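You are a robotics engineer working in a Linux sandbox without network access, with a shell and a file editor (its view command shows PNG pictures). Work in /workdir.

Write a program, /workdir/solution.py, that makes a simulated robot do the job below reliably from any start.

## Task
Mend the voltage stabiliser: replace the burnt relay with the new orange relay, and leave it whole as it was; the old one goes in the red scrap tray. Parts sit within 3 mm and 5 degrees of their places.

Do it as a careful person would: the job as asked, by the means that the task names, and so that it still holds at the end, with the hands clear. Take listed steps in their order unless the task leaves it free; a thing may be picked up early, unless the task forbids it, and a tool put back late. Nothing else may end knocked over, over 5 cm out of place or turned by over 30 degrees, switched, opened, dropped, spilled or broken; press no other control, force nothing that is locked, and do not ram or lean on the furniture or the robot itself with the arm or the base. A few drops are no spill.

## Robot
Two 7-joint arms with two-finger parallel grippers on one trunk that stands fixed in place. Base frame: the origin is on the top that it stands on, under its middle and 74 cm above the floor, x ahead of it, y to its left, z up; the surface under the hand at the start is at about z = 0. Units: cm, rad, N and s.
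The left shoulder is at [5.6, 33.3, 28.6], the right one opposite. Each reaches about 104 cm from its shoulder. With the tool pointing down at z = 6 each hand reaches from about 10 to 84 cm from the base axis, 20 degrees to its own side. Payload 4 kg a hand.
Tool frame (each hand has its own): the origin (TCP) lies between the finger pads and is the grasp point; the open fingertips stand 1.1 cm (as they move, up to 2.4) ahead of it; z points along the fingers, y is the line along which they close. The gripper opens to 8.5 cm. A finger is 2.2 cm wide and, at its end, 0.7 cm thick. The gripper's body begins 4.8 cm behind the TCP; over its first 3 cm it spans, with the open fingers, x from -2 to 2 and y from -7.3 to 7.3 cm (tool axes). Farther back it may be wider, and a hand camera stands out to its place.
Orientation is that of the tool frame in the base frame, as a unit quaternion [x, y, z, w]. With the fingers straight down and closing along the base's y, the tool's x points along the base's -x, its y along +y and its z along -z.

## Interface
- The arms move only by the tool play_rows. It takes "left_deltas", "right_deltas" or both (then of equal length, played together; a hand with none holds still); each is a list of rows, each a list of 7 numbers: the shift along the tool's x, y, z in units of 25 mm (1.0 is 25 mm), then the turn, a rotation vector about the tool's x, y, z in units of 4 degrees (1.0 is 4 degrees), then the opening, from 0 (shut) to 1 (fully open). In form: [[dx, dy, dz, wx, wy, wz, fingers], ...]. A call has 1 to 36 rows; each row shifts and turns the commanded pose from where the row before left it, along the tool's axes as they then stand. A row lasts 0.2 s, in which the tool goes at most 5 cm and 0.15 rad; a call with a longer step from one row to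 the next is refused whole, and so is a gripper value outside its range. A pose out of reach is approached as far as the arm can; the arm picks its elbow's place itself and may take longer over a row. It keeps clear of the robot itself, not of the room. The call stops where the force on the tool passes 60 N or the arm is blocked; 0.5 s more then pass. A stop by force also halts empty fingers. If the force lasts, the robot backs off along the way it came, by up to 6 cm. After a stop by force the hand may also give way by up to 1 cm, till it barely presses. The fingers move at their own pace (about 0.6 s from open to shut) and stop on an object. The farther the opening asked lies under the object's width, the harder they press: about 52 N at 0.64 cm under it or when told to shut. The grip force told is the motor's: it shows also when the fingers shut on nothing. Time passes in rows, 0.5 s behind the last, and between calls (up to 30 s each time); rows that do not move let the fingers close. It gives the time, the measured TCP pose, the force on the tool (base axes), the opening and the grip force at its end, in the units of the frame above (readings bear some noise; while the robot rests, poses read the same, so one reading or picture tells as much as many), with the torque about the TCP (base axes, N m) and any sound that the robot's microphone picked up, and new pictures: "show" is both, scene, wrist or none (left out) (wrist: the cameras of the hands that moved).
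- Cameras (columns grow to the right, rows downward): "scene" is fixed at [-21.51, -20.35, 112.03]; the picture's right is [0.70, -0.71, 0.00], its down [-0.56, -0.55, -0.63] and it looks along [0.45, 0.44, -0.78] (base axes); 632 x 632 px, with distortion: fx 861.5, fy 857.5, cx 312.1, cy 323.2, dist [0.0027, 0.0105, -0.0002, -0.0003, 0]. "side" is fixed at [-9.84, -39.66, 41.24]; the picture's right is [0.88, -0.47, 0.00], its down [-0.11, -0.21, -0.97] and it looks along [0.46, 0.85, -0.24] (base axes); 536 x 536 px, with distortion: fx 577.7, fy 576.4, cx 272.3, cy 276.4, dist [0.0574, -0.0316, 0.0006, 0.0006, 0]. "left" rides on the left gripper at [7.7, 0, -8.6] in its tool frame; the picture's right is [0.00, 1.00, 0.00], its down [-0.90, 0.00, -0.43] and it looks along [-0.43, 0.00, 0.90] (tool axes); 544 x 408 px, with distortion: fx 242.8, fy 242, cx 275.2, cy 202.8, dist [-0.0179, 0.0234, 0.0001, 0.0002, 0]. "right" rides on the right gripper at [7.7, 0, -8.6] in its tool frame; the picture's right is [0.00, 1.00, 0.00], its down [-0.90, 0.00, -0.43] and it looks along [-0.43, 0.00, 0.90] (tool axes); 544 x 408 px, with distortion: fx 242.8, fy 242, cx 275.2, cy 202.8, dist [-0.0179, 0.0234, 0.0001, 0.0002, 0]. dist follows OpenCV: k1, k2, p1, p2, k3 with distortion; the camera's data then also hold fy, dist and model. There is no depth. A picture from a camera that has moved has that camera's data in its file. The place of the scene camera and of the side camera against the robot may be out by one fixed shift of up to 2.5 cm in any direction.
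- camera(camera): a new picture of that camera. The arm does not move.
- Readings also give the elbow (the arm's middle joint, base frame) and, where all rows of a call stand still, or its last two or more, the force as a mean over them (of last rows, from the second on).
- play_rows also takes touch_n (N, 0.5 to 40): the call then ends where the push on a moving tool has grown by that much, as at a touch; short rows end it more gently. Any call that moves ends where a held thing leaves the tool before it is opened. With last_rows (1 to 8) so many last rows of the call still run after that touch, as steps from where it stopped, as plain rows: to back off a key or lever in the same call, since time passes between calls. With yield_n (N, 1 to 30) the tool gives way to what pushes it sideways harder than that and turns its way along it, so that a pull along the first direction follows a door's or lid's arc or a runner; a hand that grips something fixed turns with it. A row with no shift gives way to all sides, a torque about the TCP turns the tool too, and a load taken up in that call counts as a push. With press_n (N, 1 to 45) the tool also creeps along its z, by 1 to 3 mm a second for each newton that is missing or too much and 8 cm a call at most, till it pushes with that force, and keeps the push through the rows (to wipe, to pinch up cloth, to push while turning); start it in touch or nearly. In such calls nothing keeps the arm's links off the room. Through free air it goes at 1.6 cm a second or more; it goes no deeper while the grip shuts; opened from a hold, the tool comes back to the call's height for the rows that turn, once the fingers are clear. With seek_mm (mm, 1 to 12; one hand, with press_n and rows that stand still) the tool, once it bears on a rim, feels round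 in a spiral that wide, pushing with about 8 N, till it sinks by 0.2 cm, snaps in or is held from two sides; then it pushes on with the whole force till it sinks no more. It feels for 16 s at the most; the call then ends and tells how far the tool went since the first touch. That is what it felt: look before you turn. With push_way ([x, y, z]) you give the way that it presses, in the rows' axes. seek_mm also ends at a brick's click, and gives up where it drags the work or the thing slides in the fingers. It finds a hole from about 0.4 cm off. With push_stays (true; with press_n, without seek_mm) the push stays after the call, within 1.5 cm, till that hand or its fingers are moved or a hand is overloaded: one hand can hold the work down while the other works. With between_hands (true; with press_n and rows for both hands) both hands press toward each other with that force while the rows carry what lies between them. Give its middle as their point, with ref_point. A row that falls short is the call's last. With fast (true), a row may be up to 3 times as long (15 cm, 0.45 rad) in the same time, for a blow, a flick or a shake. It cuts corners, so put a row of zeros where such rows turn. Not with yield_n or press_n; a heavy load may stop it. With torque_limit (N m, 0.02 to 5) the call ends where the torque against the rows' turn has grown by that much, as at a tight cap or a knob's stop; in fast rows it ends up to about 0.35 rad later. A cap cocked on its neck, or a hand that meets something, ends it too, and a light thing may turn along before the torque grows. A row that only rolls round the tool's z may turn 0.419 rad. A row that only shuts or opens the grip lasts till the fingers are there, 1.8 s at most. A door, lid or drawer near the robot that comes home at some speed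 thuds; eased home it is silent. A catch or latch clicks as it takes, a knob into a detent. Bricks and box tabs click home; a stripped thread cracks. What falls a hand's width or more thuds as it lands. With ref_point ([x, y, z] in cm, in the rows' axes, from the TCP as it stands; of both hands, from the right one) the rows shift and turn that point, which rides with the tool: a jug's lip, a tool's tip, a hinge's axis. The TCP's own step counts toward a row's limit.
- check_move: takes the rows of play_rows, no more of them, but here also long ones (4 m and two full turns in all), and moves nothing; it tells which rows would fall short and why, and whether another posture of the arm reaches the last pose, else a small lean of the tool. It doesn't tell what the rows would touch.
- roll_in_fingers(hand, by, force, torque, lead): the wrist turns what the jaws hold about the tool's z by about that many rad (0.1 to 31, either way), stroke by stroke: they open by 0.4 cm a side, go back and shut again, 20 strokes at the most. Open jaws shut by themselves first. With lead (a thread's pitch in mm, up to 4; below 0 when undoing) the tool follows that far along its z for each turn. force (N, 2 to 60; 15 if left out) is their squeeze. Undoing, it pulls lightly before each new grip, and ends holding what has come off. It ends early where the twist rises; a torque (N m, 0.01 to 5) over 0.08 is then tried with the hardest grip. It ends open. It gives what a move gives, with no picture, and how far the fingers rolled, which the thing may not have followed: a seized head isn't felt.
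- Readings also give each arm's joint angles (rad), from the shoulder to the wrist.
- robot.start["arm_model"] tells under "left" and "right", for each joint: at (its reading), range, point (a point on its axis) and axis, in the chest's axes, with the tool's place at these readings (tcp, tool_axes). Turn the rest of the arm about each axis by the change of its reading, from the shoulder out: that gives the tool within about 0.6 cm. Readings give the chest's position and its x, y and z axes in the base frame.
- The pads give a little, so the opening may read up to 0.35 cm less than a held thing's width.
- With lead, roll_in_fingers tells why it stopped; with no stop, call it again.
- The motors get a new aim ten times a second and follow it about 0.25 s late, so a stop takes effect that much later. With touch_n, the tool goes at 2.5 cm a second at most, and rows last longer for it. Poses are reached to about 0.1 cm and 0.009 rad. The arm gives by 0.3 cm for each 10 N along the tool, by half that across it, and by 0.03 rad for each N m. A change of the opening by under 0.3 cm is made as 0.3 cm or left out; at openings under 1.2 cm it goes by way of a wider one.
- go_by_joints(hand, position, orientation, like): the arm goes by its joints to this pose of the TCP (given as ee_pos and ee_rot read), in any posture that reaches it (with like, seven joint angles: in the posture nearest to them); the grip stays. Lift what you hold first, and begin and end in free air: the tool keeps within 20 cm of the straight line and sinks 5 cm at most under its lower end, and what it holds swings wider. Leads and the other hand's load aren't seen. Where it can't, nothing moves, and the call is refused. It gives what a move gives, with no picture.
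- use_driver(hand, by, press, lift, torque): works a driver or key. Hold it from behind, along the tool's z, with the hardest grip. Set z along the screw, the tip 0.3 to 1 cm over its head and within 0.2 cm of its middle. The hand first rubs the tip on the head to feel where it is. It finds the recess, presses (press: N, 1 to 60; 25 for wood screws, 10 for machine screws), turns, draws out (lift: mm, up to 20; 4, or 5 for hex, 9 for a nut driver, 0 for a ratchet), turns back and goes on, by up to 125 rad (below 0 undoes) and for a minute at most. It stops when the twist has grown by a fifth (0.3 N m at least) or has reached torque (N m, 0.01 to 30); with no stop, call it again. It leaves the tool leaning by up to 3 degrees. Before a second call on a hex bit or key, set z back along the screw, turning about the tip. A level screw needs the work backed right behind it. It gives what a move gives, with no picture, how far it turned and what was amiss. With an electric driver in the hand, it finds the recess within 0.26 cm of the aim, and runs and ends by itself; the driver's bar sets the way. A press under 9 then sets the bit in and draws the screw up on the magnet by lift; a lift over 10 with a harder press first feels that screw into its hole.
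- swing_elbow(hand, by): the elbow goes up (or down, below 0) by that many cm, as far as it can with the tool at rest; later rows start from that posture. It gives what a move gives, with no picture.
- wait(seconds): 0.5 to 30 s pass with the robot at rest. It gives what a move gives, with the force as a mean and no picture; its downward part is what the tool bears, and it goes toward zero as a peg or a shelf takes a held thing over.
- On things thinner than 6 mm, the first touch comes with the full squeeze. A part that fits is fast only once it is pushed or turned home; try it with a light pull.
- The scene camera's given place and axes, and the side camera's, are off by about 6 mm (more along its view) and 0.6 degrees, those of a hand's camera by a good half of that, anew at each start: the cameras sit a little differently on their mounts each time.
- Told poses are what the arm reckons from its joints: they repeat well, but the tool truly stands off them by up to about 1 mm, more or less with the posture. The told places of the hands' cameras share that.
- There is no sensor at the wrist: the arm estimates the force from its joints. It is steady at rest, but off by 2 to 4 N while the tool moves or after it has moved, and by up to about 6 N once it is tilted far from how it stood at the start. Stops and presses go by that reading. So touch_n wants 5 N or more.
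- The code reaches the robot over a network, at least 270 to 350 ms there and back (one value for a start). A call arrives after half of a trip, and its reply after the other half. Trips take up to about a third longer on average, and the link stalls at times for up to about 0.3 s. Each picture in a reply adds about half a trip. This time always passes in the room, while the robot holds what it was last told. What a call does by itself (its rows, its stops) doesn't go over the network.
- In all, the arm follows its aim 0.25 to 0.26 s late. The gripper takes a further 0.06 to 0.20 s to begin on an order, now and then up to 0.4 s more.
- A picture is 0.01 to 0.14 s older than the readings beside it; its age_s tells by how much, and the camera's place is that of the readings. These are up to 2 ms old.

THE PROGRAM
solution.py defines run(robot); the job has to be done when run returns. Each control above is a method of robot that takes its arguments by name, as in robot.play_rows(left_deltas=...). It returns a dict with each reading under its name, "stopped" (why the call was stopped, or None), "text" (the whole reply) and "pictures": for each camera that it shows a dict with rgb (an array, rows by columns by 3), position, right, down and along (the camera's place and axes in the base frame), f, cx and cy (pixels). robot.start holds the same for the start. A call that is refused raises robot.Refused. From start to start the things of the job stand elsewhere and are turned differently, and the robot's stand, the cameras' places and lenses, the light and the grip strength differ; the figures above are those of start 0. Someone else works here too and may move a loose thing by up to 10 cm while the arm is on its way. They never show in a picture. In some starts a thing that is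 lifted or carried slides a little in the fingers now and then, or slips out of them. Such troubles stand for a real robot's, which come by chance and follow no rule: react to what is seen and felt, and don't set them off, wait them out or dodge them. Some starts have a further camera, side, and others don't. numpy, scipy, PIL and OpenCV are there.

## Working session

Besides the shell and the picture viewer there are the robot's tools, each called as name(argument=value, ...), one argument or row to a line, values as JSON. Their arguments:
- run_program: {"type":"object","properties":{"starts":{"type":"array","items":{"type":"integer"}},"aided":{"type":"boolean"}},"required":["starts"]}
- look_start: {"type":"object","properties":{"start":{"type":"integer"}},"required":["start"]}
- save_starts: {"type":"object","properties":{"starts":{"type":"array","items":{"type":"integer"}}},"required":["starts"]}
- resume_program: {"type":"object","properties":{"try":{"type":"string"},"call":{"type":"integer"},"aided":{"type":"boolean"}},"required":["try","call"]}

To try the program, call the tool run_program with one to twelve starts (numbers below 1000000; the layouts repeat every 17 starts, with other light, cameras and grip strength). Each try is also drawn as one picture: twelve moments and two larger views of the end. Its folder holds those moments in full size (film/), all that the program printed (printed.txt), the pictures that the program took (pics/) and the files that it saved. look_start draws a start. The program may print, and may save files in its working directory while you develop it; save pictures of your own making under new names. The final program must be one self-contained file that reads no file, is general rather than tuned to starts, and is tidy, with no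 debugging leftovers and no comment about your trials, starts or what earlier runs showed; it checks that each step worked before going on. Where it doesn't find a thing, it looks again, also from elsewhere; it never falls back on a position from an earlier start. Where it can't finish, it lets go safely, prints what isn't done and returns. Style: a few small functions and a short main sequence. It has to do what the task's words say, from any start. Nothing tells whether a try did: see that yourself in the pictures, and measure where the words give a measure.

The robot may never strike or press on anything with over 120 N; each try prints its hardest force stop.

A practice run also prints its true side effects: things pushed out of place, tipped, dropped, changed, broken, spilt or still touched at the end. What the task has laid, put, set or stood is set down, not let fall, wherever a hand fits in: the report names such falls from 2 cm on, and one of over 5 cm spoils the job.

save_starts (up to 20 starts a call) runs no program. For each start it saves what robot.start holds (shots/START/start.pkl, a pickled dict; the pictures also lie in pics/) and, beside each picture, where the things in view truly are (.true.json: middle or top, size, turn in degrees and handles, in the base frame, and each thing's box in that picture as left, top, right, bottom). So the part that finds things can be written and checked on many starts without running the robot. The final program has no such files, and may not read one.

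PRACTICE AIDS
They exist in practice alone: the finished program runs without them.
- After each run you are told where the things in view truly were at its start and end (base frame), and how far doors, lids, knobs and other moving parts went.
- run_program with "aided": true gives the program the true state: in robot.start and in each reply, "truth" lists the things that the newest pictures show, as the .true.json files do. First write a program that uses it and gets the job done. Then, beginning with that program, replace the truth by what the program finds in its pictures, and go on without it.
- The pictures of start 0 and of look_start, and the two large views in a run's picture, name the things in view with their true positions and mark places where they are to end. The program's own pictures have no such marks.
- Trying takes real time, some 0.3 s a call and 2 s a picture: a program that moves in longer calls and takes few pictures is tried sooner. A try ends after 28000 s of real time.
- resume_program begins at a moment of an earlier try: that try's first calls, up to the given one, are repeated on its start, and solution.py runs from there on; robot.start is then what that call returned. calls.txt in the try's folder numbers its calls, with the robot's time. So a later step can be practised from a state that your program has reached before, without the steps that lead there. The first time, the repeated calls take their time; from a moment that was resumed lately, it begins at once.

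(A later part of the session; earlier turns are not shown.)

View /workdir/tmp/s0_scene.png

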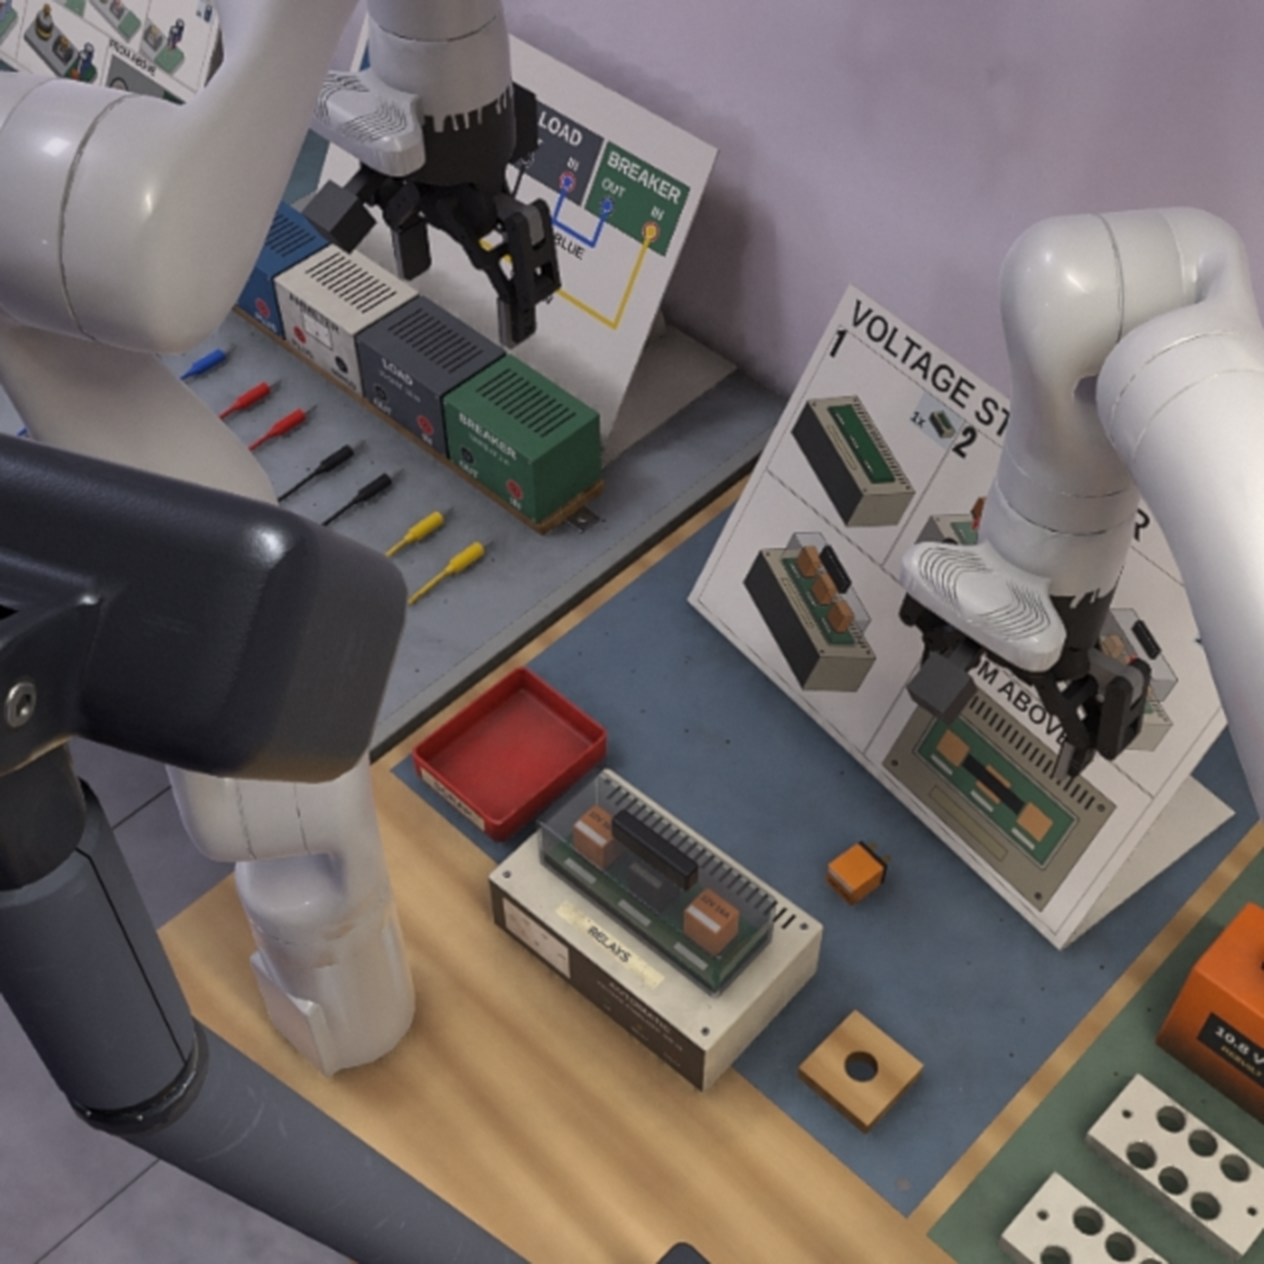

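View /workdir/tmp/s0_side.png

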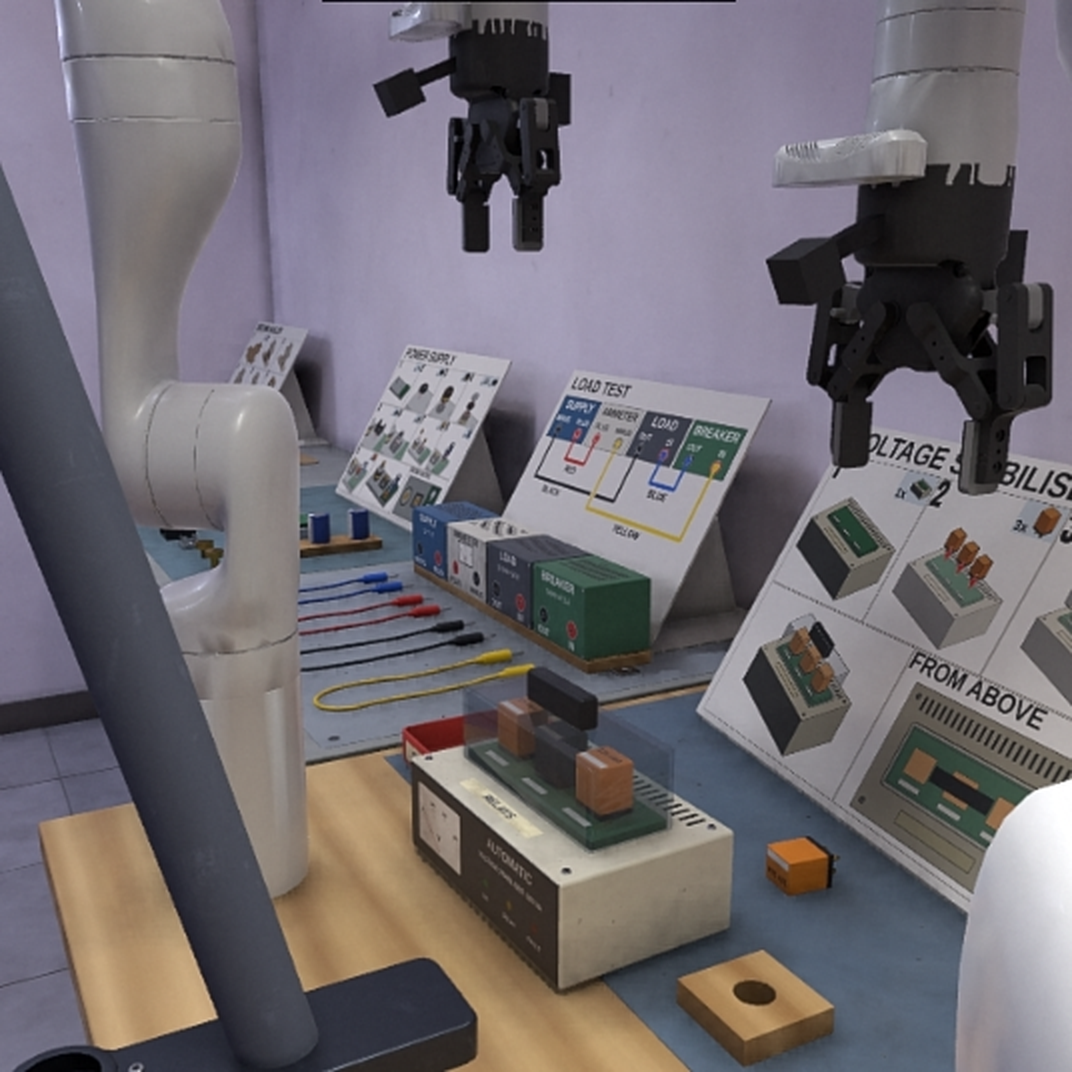

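```bash
cd /workdir && cat > mont.py <<'E'
from PIL import Image, ImageDraw
def mont(ims,out,cols,scale=1,labels=None):
    ims=[Image.open(i) if isinstance(i,str) else (i if isinstance(i,Image.Image) else Image.fromarray(i)) for i in ims]
    w=int(max(i.width for i in ims)*scale);h=int(max(i.height for i in ims)*scale)
    rows=(len(ims)+cols-1)//cols
    M=Image.new('RGB',(w*cols,h*rows))
    for k,i in enumerate(ims):
        j=i.convert('RGB').resize((int(i.width*scale),int(i.height*scale)),Image.LANCZOS)
        if labels: ImageDraw.Draw(j).text((3,3),str(labels[k]),fill=(255,255,0))
        M.paste(j,((k%cols)*w,(k//cols)*h))
    M.save(out)
E
python3 -c "
from mont import *
mont([f'shots/{s}/pics/000_scene.png' for s in range(1,17)],'tmp/m.png',4,0.7,list(range(1,17)))
mont([f'shots/{s}/pics/000_left.png' for s in range(1,17)],'tmp/m2.png',4,0.8,list(range(1,17)))
"
```

```text
(no output)
```

View /workdir/tmp/m.png

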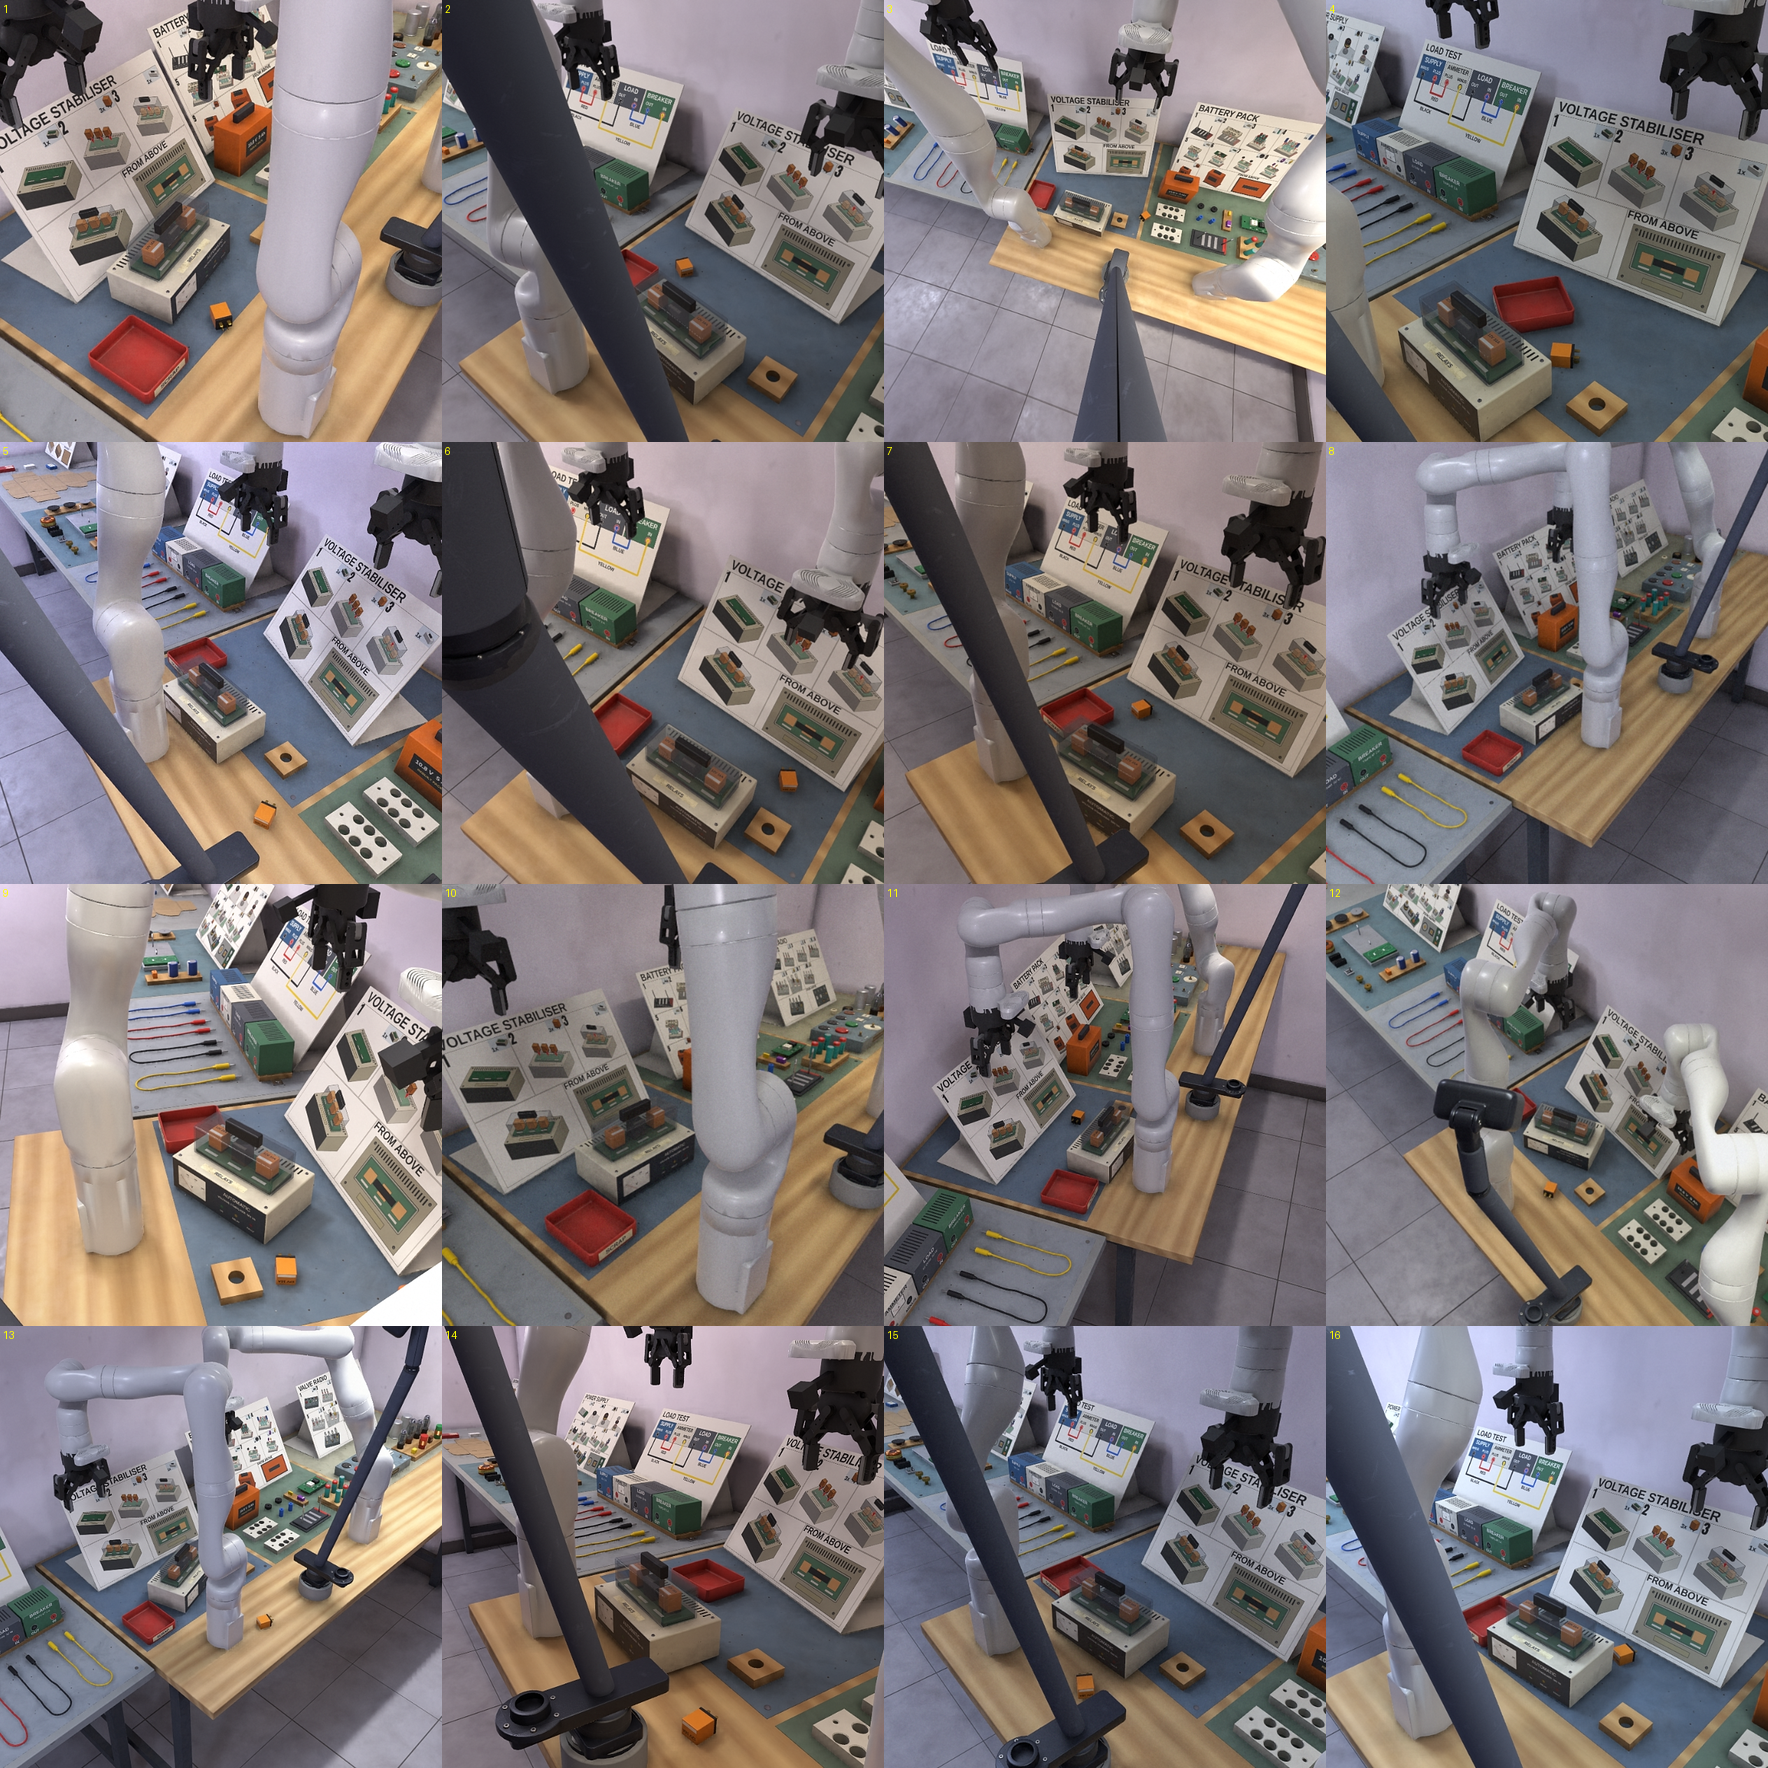

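```bash
cd /workdir && mkdir -p dev && cat > dev/base0.py <<'E'
import numpy as np, pickle, json
from scipy.spatial.transform import Rotation as Rot
class B:
    def __init__(s,robot):
        s.r=robot; s.last=robot.start; s.grip={'left':1.0,'right':1.0}; s.truth={}
        s.note(robot.start)
    def note(s,r):
        if 'left_ee_pos' in r: s.last=r
        return r
    def pose(s,h):
        return np.array(s.last[h+'_ee_pos']),Rot.from_quat(s.last[h+'_ee_rot']).as_matrix()
    def move(s,h,p,R=None,g=None,step=3.0,turn=0.12,verbose=True,**kw):
        p0,R0=s.pose(h)
        if R is None:R=R0
        if g is not None: s.grip[h]=g
        p=np.array(p,float)
        w=Rot.from_matrix(R0.T@R).as_rotvec()
        n=int(max(1,np.ceil(np.linalg.norm(p-p0)/step),np.ceil(np.linalg.norm(w)/turn)))
        rows=[]
        for i in range(n):
            Ri=R0@Rot.from_rotvec(w*i/n).as_matrix()
            rows.append([*(Ri.T@(p-p0)/n/2.5),*(np.degrees(w/n)/4),s.grip[h]])
        rows=[[float(x) for x in r] for r in rows]
        for k in range(0,n,36):
            r=s.note(s.r.play_rows(**{h+'_deltas':rows[k:k+36]},**kw))
            if r['stopped']: break
        if verbose: s.say(h,r,p)
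        return r
    def say(s,h,r,p=None):
        print('t',r['time'],h,'aim',None if p is None else np.round(p,2),'at',r[h+'_ee_pos'],r[h+'_ee_rot'],'F',r[h+'_ft_force'],'M',r[h+'_moment'],'op',r[h+'_opening'],r[h+'_finger_force'],'stop',r['stopped'],[l for l in r['text'].split('\n') if not l.startswith(('left_','right_','chest','time'))])
    def fingers(s,h,g,n=1):
        s.grip[h]=g
        r=s.note(s.r.play_rows(**{h+'_deltas':[[0,0,0,0,0,0,g]]*n})); s.say(h,r); return r
    def pic(s,c):
        r=s.r.camera(camera=c); return r
def down(yaw,pitch=0):
    return Rot.from_euler('z',yaw,degrees=True).as_matrix()@np.diag([-1.,1,-1])@Rot.from_euler('y',pitch,degrees=True).as_matrix()
def show(r):
    t=r.get('truth')
    if isinstance(t,dict): t=t['things']
    for x in t or []:
        if any(k in x['name'] for k in ['relay','stabil','clear']): print('   ',x)
E
cat dev/base0.py > solution.py; cat >> solution.py <<'E'
def run(robot):
    b=B(robot); h='right'
    print(type(robot.start['truth']), [a for a in dir(robot) if not a.startswith('_')])
    c=np.array([24.1,20.8,0])
    R=down(2)
    b.move(h,c+[0,0,28],R); r=b.pic(h); print(r.keys()); print(r['text'])
    b.move(h,c+[0,0,19],R); b.pic(h)
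    b.move(h,c+[0,0,14.6],R,g=0.5); b.pic(h); b.pic('side')
    b.fingers(h,0)
    for k in range(6):
        p,_=b.pose(h); b.move(h,p+[0,0,0.3],R)
    show(b.pic('side'))
    b.move(h,c+[0,0,24],R); show(b.pic('side')); b.pic(h)
    r=b.note(robot.wait(seconds=1)); b.say(h,r)
    print(robot.check_move(right_deltas=[[0,40,0,0,0,0,0]]))
E
```

```text
(no output)
```

run_program(
  starts=[0],
  aided=true,
)

```text
start 0: the program ran to its end; ended at 21 s after 20 calls; force stops 0; side effects: none; picture: runs/002_start0/film.png
truly, at the start (base frame, cm): voltage stabiliser middle [24.1, 20.8, 3.9], turned -88.0 degrees; orange relay middle [23.9, 25.8, 9.1], turned 92.0 degrees; orange relay middle [24.3, 15.8, 9.1], turned 92.0 degrees; orange relay middle [39.0, 14.0, 1.2], turned -97.0 degrees; clear cover middle [24.1, 20.8, 10.8], turned -88.0 degrees; burnt relay middle [24.1, 20.8, 9.1], turned 92.0 degrees; red scrap tray top [28.3, 40.0, 0.4], turned 90.0 degrees; relay block middle [26.8, 4.0, 0.8], turned -90.0 degrees; leaflet middle [56.5, 19.2, 13.3], turned -98.0 degrees; orange pack cover middle [46.3, -15.5, 6.6], turned -90.0 degrees; cell holder middle [36.3, -15.5, 0.9], turned -90.0 degrees; cell holder middle [26.8, -15.5, 0.9], turned -90.0 degrees; red scrap tray middle [28.3, 40.0, 1.5], turned -90.0 degrees; blue spacer middle [37.3, -27.5, 1.5], turned 90.0 degrees; black thumb nut middle [43.3, -27.5, 0.8], turned 90.0 degrees; yellow banana plug middle [40.7, 58.2, 0.6], turned 90.0 degrees
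truly, at the end (base frame, cm): voltage stabiliser middle [24.1, 20.8, 3.9], turned -88.0 degrees; orange relay middle [23.9, 25.8, 9.1], turned 92.0 degrees; orange relay middle [24.3, 15.8, 9.1], turned 92.0 degrees; orange relay middle [39.0, 14.0, 1.2], turned -97.0 degrees; clear cover middle [24.1, 20.8, 10.8], turned -88.0 degrees; burnt relay middle [24.1, 20.8, 9.1], turned 92.0 degrees; red scrap tray top [28.3, 40.0, 0.4], turned 90.0 degrees; relay block middle [26.8, 4.0, 0.8], turned -90.0 degrees; red scrap tray middle [28.3, 40.0, 1.5], turned -90.0 degrees; leaflet middle [56.5, 19.2, 13.3], turned -98.0 degrees; cell holder middle [26.8, -15.5, 0.9], turned -90.0 degrees; cell holder middle [36.3, -15.5, 0.9], turned -90.0 degrees; yellow banana plug middle [40.7, 58.2, 0.6], turned 90.0 degrees
ot_top_z': [7.0, 14.5]}
    {'name': 'burnt relay', 'centre': [24.1, 20.8, 9.1], 'size': [2.8, 2.4, 4.3], 'yaw': 92.0, 'tilt': 0, 'foot_top_z': [6.9, 11.2]}
    {'name': 'relay block', 'centre': [26.8, 4.0, 0.8], 'size': [6.0, 6.0, 1.6], 'yaw': -90.0, 'tilt': 0, 'foot_top_z': [0.0, 1.6]}
t 20.7 right aim None at [24.13, 20.82, 24.0] [-0.016, 1.0, -0.001, 0.0] F [1.1, -0.2, 0.7] M [0.09, 0.01, 0.04] op 0.0 39.7 stop None []
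{'stopped': None, 'text': 'right hand would fall short: row 1 (row 1: joint 4 at its end (1 is at the shoulder); short by 87.3 cm and 0.0 rad; no clear posture reaches the last pose from here)', 'right hand would fall short': 'row 1 (row 1: joint 4 at its end (1 is at the shoulder); short by 87.3 cm and 0.0 rad; no clear posture reaches the last pose from here)', 'truth': [{'name': 'voltage stabiliser', 'centre': [24.1, 20.8, 3.9], 'size': [20.0, 12.5, 7.8], 'yaw': -88.0, 'tilt': 0, 'foot_top_z': [0.0, 7.8]}, {'name': 'orange relay', 'centre': [23.9, 25.8, 9.1], 'size': [2.8, 2.4, 4.3], 'yaw': 92.0, 'tilt': 0, 'foot_top_z': [6.9, 11.2]}, {'name': 'orange relay', 'centre': [24.3, 15.8, 9.1], 'size': [2.8, 2.4, 4.3], 'yaw': 92.0, 'tilt': 0, 'foot_top_z': [6.9, 11.2]}, {'name': 'orange relay', 'centre': [39.0, 14.0, 1.2], 'size': [2.8, 2.4, 4.3], 'yaw': -97.0, 'tilt': 90, 'foot_top_z': [0.0, 2.4]}, {'name': 'clear cover', 'centre': [24.1, 20.8, 10.8], 'size': [16.2, 6.2, 7.5], 'yaw': -88.0, 'tilt': 0, 'foot_top_z': [7.0, 14.5]}, {'name': 'burnt relay', 'centre': [24.1, 20.8, 9.1], 'size': [2.8, 2.4, 4.3], 'yaw': 92.0, 'tilt': 0, 'foot_top_z': [6.9, 11.2]}, {'name': 'red scrap tray', 'top': [28.3, 40.0, 0.4], 'size': [9.0, 11.0], 'yaw': 90.0}, {'name': 'relay block', 'centre': [26.8, 4.0, 0.8], 'size': [6.0, 6.0, 1.6], 'yaw': -90.0, 'tilt': 0, 'foot_top_z': [0.0, 1.6]}, {'name': 'red scrap tray', 'centre': [28.3, 40.0, 1.5], 'size': [10.0, 12.0, 3.0], 'yaw': -90.0, 'tilt': 0, 'foot_top_z': [0.0, 3.0]}, {'name': 'leaflet', 'centre': [56.5, 19.2, 13.3], 'size': [42.0, 19.3, 26.5], 'yaw': -98.0, 'tilt': 0, 'foot_top_z': [0.0, 26.5]}, {'name': 'cell holder', 'centre': [26.8, -15.5, 0.9], 'size': [11.6, 5.8, 1.8], 'yaw': -90.0, 'tilt': 0, 'foot_top_z': [0.0, 1.8]}, {'name': 'cell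 holder', 'centre': [36.3, -15.5, 0.9], 'size': [11.6, 5.8, 1.8], 'yaw': -90.0, 'tilt': 0, 'foot_top_z': [0.0, 1.8]}, {'name': 'yellow banana plug', 'centre': [40.7, 58.2, 0.6], 'size': [1.2, 1.2, 5.6], 'yaw': 90.0, 'tilt': 90, 'foot_top_z': [0.0, 1.2]}], 'pictures': {}}
```

```bash
cd /workdir && ls runs/002_start0 runs/002_start0/pics; grep -v "'name'" runs/002_start0/printed.txt | cut -c1-400; cat runs/002_start0/calls.txt | cut -c1-200; python3 -c "
from mont import *;import glob
f=sorted(glob.glob('runs/002_start0/pics/*.png'));print(f)
f=[x for x in f if '000_' not in x]
mont(f,'tmp/m.png',3,1.1)"
```

```text
runs/002_start0:
calls.txt
film
film.png
pics
printed.txt
solution.py

runs/002_start0/pics:
000_left.json
000_left.png
000_right.json
000_right.png
000_scene.json
000_scene.png
000_side.json
000_side.png
002_right.json
002_right.png
004_right.json
004_right.png
007_right.json
007_right.png
008_side.json
008_side.png
017_side.json
017_side.png
020_side.json
020_side.png
021_right.json
021_right.png
<class 'list'> ['Refused', 'start']
t 2.3 right aim [24.1 20.8 28. ] at [24.06, 20.85, 27.94] [-0.019, 1.0, -0.001, -0.001] F [1.3, 0.1, -0.5] M [0.06, 0.03, 0.16] op 8.53 0.0 stop None ["right joints allow a turn about the tool's z of: [5.411, -1.396]"]
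dict_keys(['stopped', 'text', 'taken', 'truth', 'pictures'])
taken
t 4.2 right aim [24.1 20.8 19. ] at [24.15, 20.76, 19.05] [-0.015, 1.0, 0.001, 0.001] F [1.4, -0.2, -0.5] M [-0.03, 0.02, 0.22] op 8.53 0.1 stop None ["right joints allow a turn about the tool's z of: [5.585, -1.571]"]
t 7.2 right aim [24.1 20.8 14.6] at [24.16, 21.16, 16.75] [-0.019, 1.0, 0.001, 0.002] F [1.1, -1.1, 2.9] M [0.23, 0.21, 0.05] op 3.95 0.0 stop stopped in row 2 (right hand): the held thing left the tool; the commanded pose is now the measured one ["right joints allow a turn about the tool's z of: [5.585, -1.745]", 'stopped in row 2 (right hand): the held thing left the tool; the commanded pose is 
t 9.6 right aim None at [24.31, 21.13, 16.87] [-0.018, 1.0, 0.001, 0.001] F [1.9, -1.6, 3.7] M [0.14, 0.28, 0.08] op 0.0 41.8 stop None ["right joints allow a turn about the tool's z of: [5.585, -1.745]"]
t 10.8 right aim [24.31 21.13 17.17] at [24.14, 21.08, 16.94] [-0.018, 1.0, 0.0, 0.001] F [2.3, 0.0, -0.8] M [0.03, 0.24, 0.01] op 0.0 38.8 stop stopped in row 1 (right hand): the held thing left the tool; the commanded pose is now the measured one ["right joints allow a turn about the tool's z of: [5.585, -1.745]", 'stopped in row 1 (right hand): the held thing left the tool; the commanded pose i
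t 11.8 right aim [24.14 21.08 17.24] at [24.15, 21.12, 17.29] [-0.018, 1.0, 0.001, 0.001] F [2.3, -0.2, -1.5] M [0.03, 0.29, -0.03] op 0.0 38.6 stop None ["right joints allow a turn about the tool's z of: [5.585, -1.745]"]
t 12.8 right aim [24.15 21.12 17.59] at [24.16, 21.09, 17.56] [-0.018, 1.0, 0.0, 0.001] F [1.9, 0.4, -1.4] M [-0.11, 0.2, -0.01] op 0.0 39.4 stop None ["right joints allow a turn about the tool's z of: [5.585, -1.571]"]
t 13.8 right aim [24.16 21.09 17.86] at [24.17, 21.11, 17.82] [-0.018, 1.0, -0.003, -0.002] F [1.1, -0.2, -1.6] M [0.02, -0.03, 0.09] op 0.0 39.3 stop None ["right joints allow a turn about the tool's z of: [5.585, -1.571]"]
t 14.9 right aim [24.17 21.11 18.12] at [24.14, 21.1, 18.14] [-0.018, 1.0, 0.0, 0.001] F [1.0, -0.5, -1.0] M [0.05, -0.02, -0.01] op 0.0 39.4 stop None ["right joints allow a turn about the tool's z of: [5.585, -1.571]"]
t 16.0 right aim [24.14 21.1  18.44] at [24.14, 21.12, 18.45] [-0.016, 1.0, 0.002, -0.001] F [-0.3, -0.5, -0.6] M [0.07, -0.19, 0.04] op 0.0 39.2 stop None ["right joints allow a turn about the tool's z of: [5.585, -1.571]"]
t 17.9 right aim [24.1 20.8 24. ] at [24.13, 20.82, 24.05] [-0.016, 1.0, -0.001, 0.0] F [1.1, -0.2, 0.6] M [0.1, 0.01, 0.03] op 0.0 39.0 stop None ["right joints allow a turn about the tool's z of: [5.585, -1.396]"]
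t 20.7 right aim None at [24.13, 20.82, 24.0] [-0.016, 1.0, -0.001, 0.0] F [1.1, -0.2, 0.7] M [0.09, 0.01, 0.04] op 0.0 39.7 stop None []
1 2.3 s play_rows
2 2.6 s camera
3 4.2 s play_rows
4 4.5 s camera
5 7.2 s play_rows
6 7.4 s camera
7 7.9 s camera
8 9.6 s play_rows
9 10.8 s play_rows
10 11.8 s play_rows
11 12.8 s play_rows
12 13.8 s play_rows
13 14.9 s play_rows
14 16.0 s play_rows
15 16.3 s camera
16 17.9 s play_rows
17 18.2 s camera
18 18.6 s camera
19 20.7 s wait
20 21.0 s check_move
['runs/002_start0/pics/000_left.png', 'runs/002_start0/pics/000_right.png', 'runs/002_start0/pics/000_scene.png', 'runs/002_start0/pics/000_side.png', 'runs/002_start0/pics/002_right.png', 'runs/002_start0/pics/004_right.png', 'runs/002_start0/pics/007_right.png', 'runs/002_start0/pics/008_side.png', 'runs/002_start0/pics/017_side.png', 'runs/002_start0/pics/020_side.png', 'runs/002_start0/pics/021_right.png']
```

View /workdir/tmp/m.png

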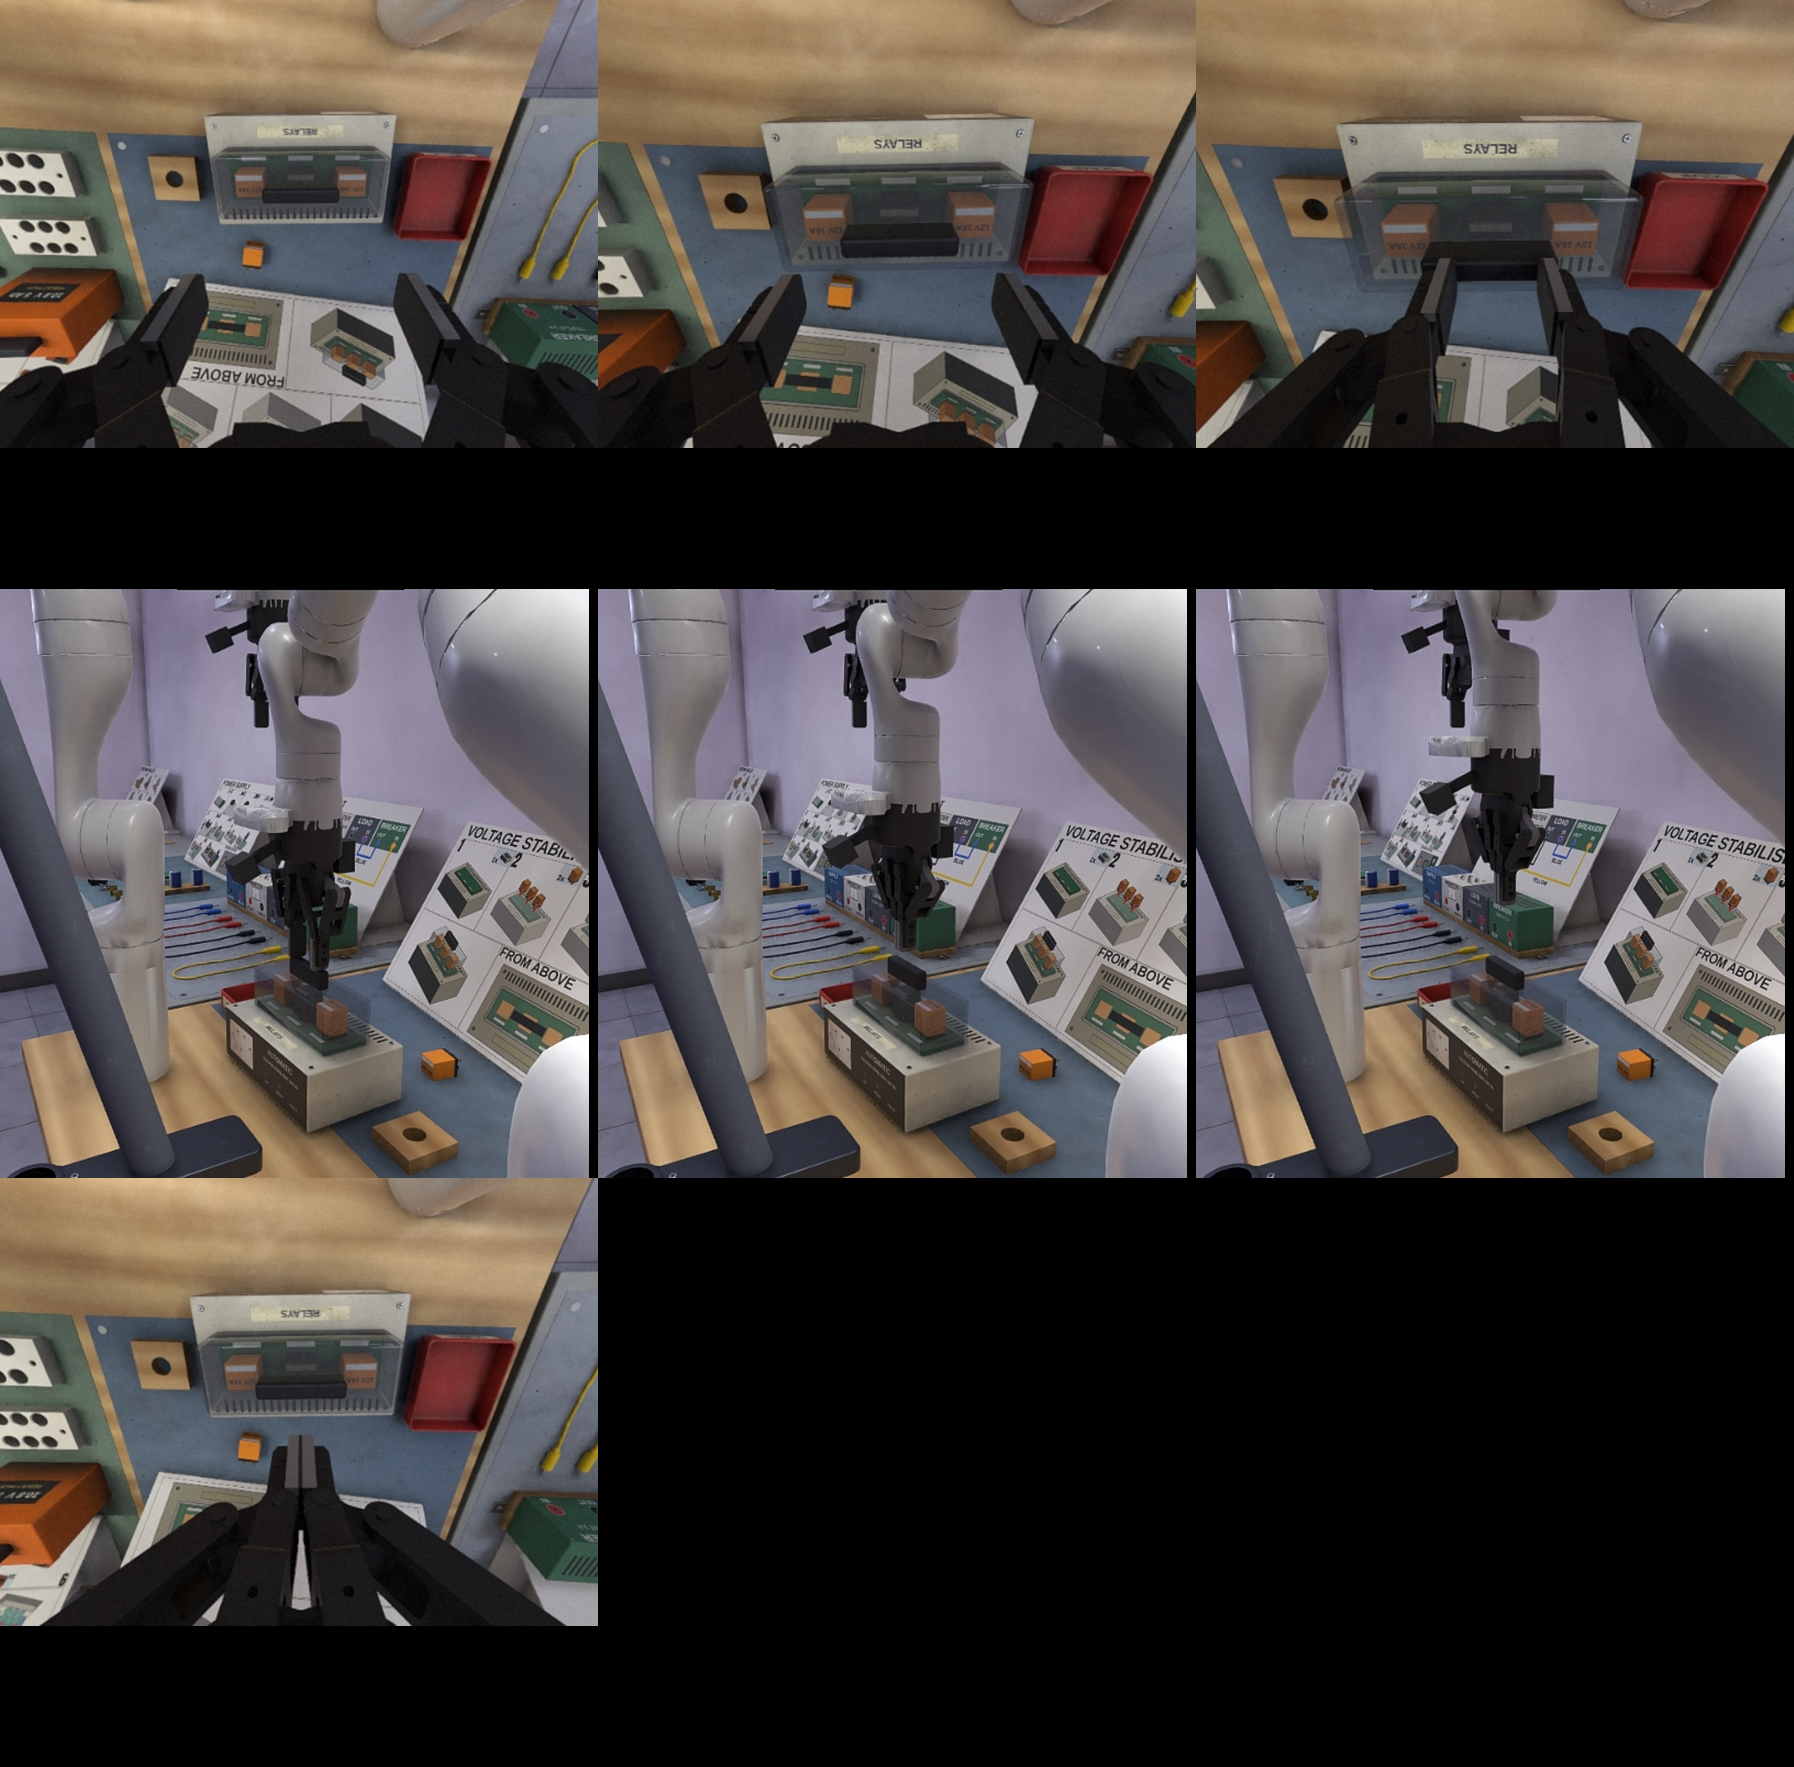

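```bash
cd /workdir && sed -i "s/if not l.startswith(('left_','right_','chest','time'))/if not l.startswith(('left','right','chest','time','stopped'))/" dev/base0.py && sed -i "s/if any(k in x\['name'\] for k in \['relay','stabil','clear'\]): print('   ',x)/if any(k in x['name'] for k in ['burnt','orange relay','stabil','clear']): print('   ',x['name'],x['centre'],x['yaw'],x['tilt'],end=';')\n    print()/" dev/base0.py && cat dev/base0.py > solution.py; cat >> solution.py <<'E'
def run(robot):
    b=B(robot); h='right'
    c=np.array([24.1,20.8,0])
    R=down(92)
    b.move(h,c+[0,0,22],R,g=0.5); r=b.pic(h)
    b.move(h,c+[0,0,14.9],R,g=0.5); b.pic(h)
    b.fingers(h,0); b.pic(h)
    for k in range(6):
        p,_=b.pose(h); b.move(h,p+[0,0,0.25],R)
    show(b.last)
    b.move(h,c+[0,0,24],R); show(b.pic('side')); b.pic(h)
    r=b.note(robot.wait(seconds=1)); b.say(h,r)
    d=np.array([40,28,0])
    b.move(h,[14,3,24],R)
    b.move(h,[14,3,10],R)
    b.move(h,[14,3,6],R,touch_n=6);show(b.last)
    b.fingers(h,0.5)
    b.move(h,[14,3,24],R); b.pic(h)
    R=down(2)
    b.move(h,c+[0,0,22],R,g=1); b.pic(h)
    b.move(h,c+[2,0,15],R,g=1); b.pic(h)
    R=down(92)
    b.move(h,c+[0,0,17],R,g=0.55); b.pic(h)
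    b.move(h,c+[0,0,11.4],R); b.pic(h)
    b.fingers(h,0); b.pic(h)
    for k in range(8):
        p,_=b.pose(h); b.move(h,p+[0,0,0.3],R); show(b.last)
    b.move(h,c+[0,0,18],R); b.pic(h); show(b.pic('side'))
E
```

```text
(no output)
```

run_program(
  starts=[0],
  aided=true,
)

```text
start 0: the program ran to its end; ended at 52 s after 43 calls; force stops 0; side effects: stab burnt is still touched; picture: runs/003_start0/film.png
truly, at the start (base frame, cm): voltage stabiliser middle [24.1, 20.8, 3.9], turned -88.0 degrees; orange relay middle [23.9, 25.8, 9.1], turned 92.0 degrees; orange relay middle [24.3, 15.8, 9.1], turned 92.0 degrees; orange relay middle [39.0, 14.0, 1.2], turned -97.0 degrees; clear cover middle [24.1, 20.8, 10.8], turned -88.0 degrees; burnt relay middle [24.1, 20.8, 9.1], turned 92.0 degrees; red scrap tray top [28.3, 40.0, 0.4], turned 90.0 degrees; relay block middle [26.8, 4.0, 0.8], turned -90.0 degrees; leaflet middle [56.5, 19.2, 13.3], turned -98.0 degrees; orange pack cover middle [46.3, -15.5, 6.6], turned -90.0 degrees; cell holder middle [36.3, -15.5, 0.9], turned -90.0 degrees; cell holder middle [26.8, -15.5, 0.9], turned -90.0 degrees; red scrap tray middle [28.3, 40.0, 1.5], turned -90.0 degrees; blue spacer middle [37.3, -27.5, 1.5], turned 90.0 degrees; black thumb nut middle [43.3, -27.5, 0.8], turned 90.0 degrees; yellow banana plug middle [40.7, 58.2, 0.6], turned 90.0 degrees
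truly, at the end (base frame, cm): voltage stabiliser middle [24.1, 20.8, 3.9], turned -88.0 degrees; orange relay middle [23.9, 25.8, 9.1], turned 92.0 degrees; orange relay middle [24.3, 15.8, 9.1], turned 92.0 degrees; orange relay middle [39.0, 14.0, 1.2], turned -97.0 degrees; clear cover middle [13.9, 3.1, 3.8], turned -88.0 degrees; burnt relay middle [24.1, 20.8, 15.6], turned 92.0 degrees; red scrap tray top [28.3, 40.0, 0.4], turned 90.0 degrees; relay block middle [26.8, 4.0, 0.8], turned -90.0 degrees; red scrap tray middle [28.3, 40.0, 1.5], turned -90.0 degrees; leaflet middle [56.5, 19.2, 13.3], turned -98.0 degrees; cell holder middle [26.8, -15.5, 0.9], turned -90.0 degrees; cell holder middle [36.3, -15.5, 0.9], turned -90.0 degrees; orange pack cover middle [46.3, -15.5, 6.6], turned -90.0 degrees; yellow banana lead middle [28.5, 60.8, 0.3]; yellow banana plug middle [40.7, 58.2, 0.6], turned 90.0 degrees
13 20.75 11.68] at [24.09, 20.71, 11.5] [0.72, -0.694, 0.001, -0.002] F [3.7, 3.2, -22.3] M [0.12, -0.04, 0.05] op 2.39 52.2 stop None []
    voltage stabiliser [24.1, 20.8, 3.9] -88.0 0;    orange relay [23.9, 25.8, 9.1] 92.0 0;    orange relay [24.3, 15.8, 9.1] 92.0 0;    orange relay [39.0, 14.0, 1.2] -97.0 90;    clear cover [13.9, 3.1, 3.8] -88.0 0;    burnt relay [24.1, 20.8, 9.2] 92.0 0;
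t 47.2 right aim [24.09 20.71 11.8 ] at [23.92, 20.99, 13.26] [0.72, -0.693, -0.006, -0.002] F [1.8, -0.9, 2.9] M [0.14, 0.15, 0.09] op 2.39 52.4 stop None ['heard: pop']
    voltage stabiliser [24.1, 20.8, 3.9] -88.0 0;    orange relay [23.9, 25.8, 9.1] 92.0 0;    orange relay [24.3, 15.8, 9.1] 92.0 0;    orange relay [39.0, 14.0, 1.2] -97.0 90;    clear cover [13.9, 3.1, 3.8] -88.0 0;    burnt relay [23.9, 21.1, 11.0] 92.0 1;
t 48.1 right aim [23.92 20.99 13.56] at [24.01, 20.79, 13.23] [0.717, -0.697, 0.005, 0.002] F [1.5, -1.3, -0.3] M [0.19, 0.11, 0.16] op 2.39 51.7 stop None []
    voltage stabiliser [24.1, 20.8, 3.9] -88.0 0;    orange relay [23.9, 25.8, 9.1] 92.0 0;    orange relay [24.3, 15.8, 9.1] 92.0 0;    orange relay [39.0, 14.0, 1.2] -97.0 90;    clear cover [13.9, 3.1, 3.8] -88.0 0;    burnt relay [24.0, 20.9, 10.9] 92.0 1;
t 49.1 right aim [24.01 20.79 13.53] at [24.07, 20.79, 13.54] [0.72, -0.694, 0.0, 0.001] F [0.2, -1.9, -0.4] M [0.26, -0.05, 0.09] op 2.39 51.9 stop None []
    voltage stabiliser [24.1, 20.8, 3.9] -88.0 0;    orange relay [23.9, 25.8, 9.1] 92.0 0;    orange relay [24.3, 15.8, 9.1] 92.0 0;    orange relay [39.0, 14.0, 1.2] -97.0 90;    clear cover [13.9, 3.1, 3.8] -88.0 0;    burnt relay [24.0, 20.9, 11.3] 92.0 0;
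t 50.1 right aim [24.07 20.79 13.84] at [24.05, 20.81, 13.86] [0.72, -0.694, 0.0, 0.001] F [0.2, -1.3, -0.9] M [0.17, 0.05, 0.06] op 2.39 52.0 stop None []
    voltage stabiliser [24.1, 20.8, 3.9] -88.0 0;    orange relay [23.9, 25.8, 9.1] 92.0 0;    orange relay [24.3, 15.8, 9.1] 92.0 0;    orange relay [39.0, 14.0, 1.2] -97.0 90;    clear cover [13.9, 3.1, 3.8] -88.0 0;    burnt relay [24.0, 20.9, 11.6] 92.0 0;
t 51.4 right aim [24.1 20.8 18. ] at [24.08, 20.69, 17.94] [0.72, -0.694, 0.0, -0.003] F [1.3, -1.2, -1.2] M [0.24, 0.13, 0.16] op 2.39 51.6 stop None []
    voltage stabiliser [24.1, 20.8, 3.9] -88.0 0;    orange relay [23.9, 25.8, 9.1] 92.0 0;    orange relay [24.3, 15.8, 9.1] 92.0 0;    orange relay [39.0, 14.0, 1.2] -97.0 90;    clear cover [13.9, 3.1, 3.8] -88.0 0;    burnt relay [24.1, 20.8, 15.6] 92.0 0;
```

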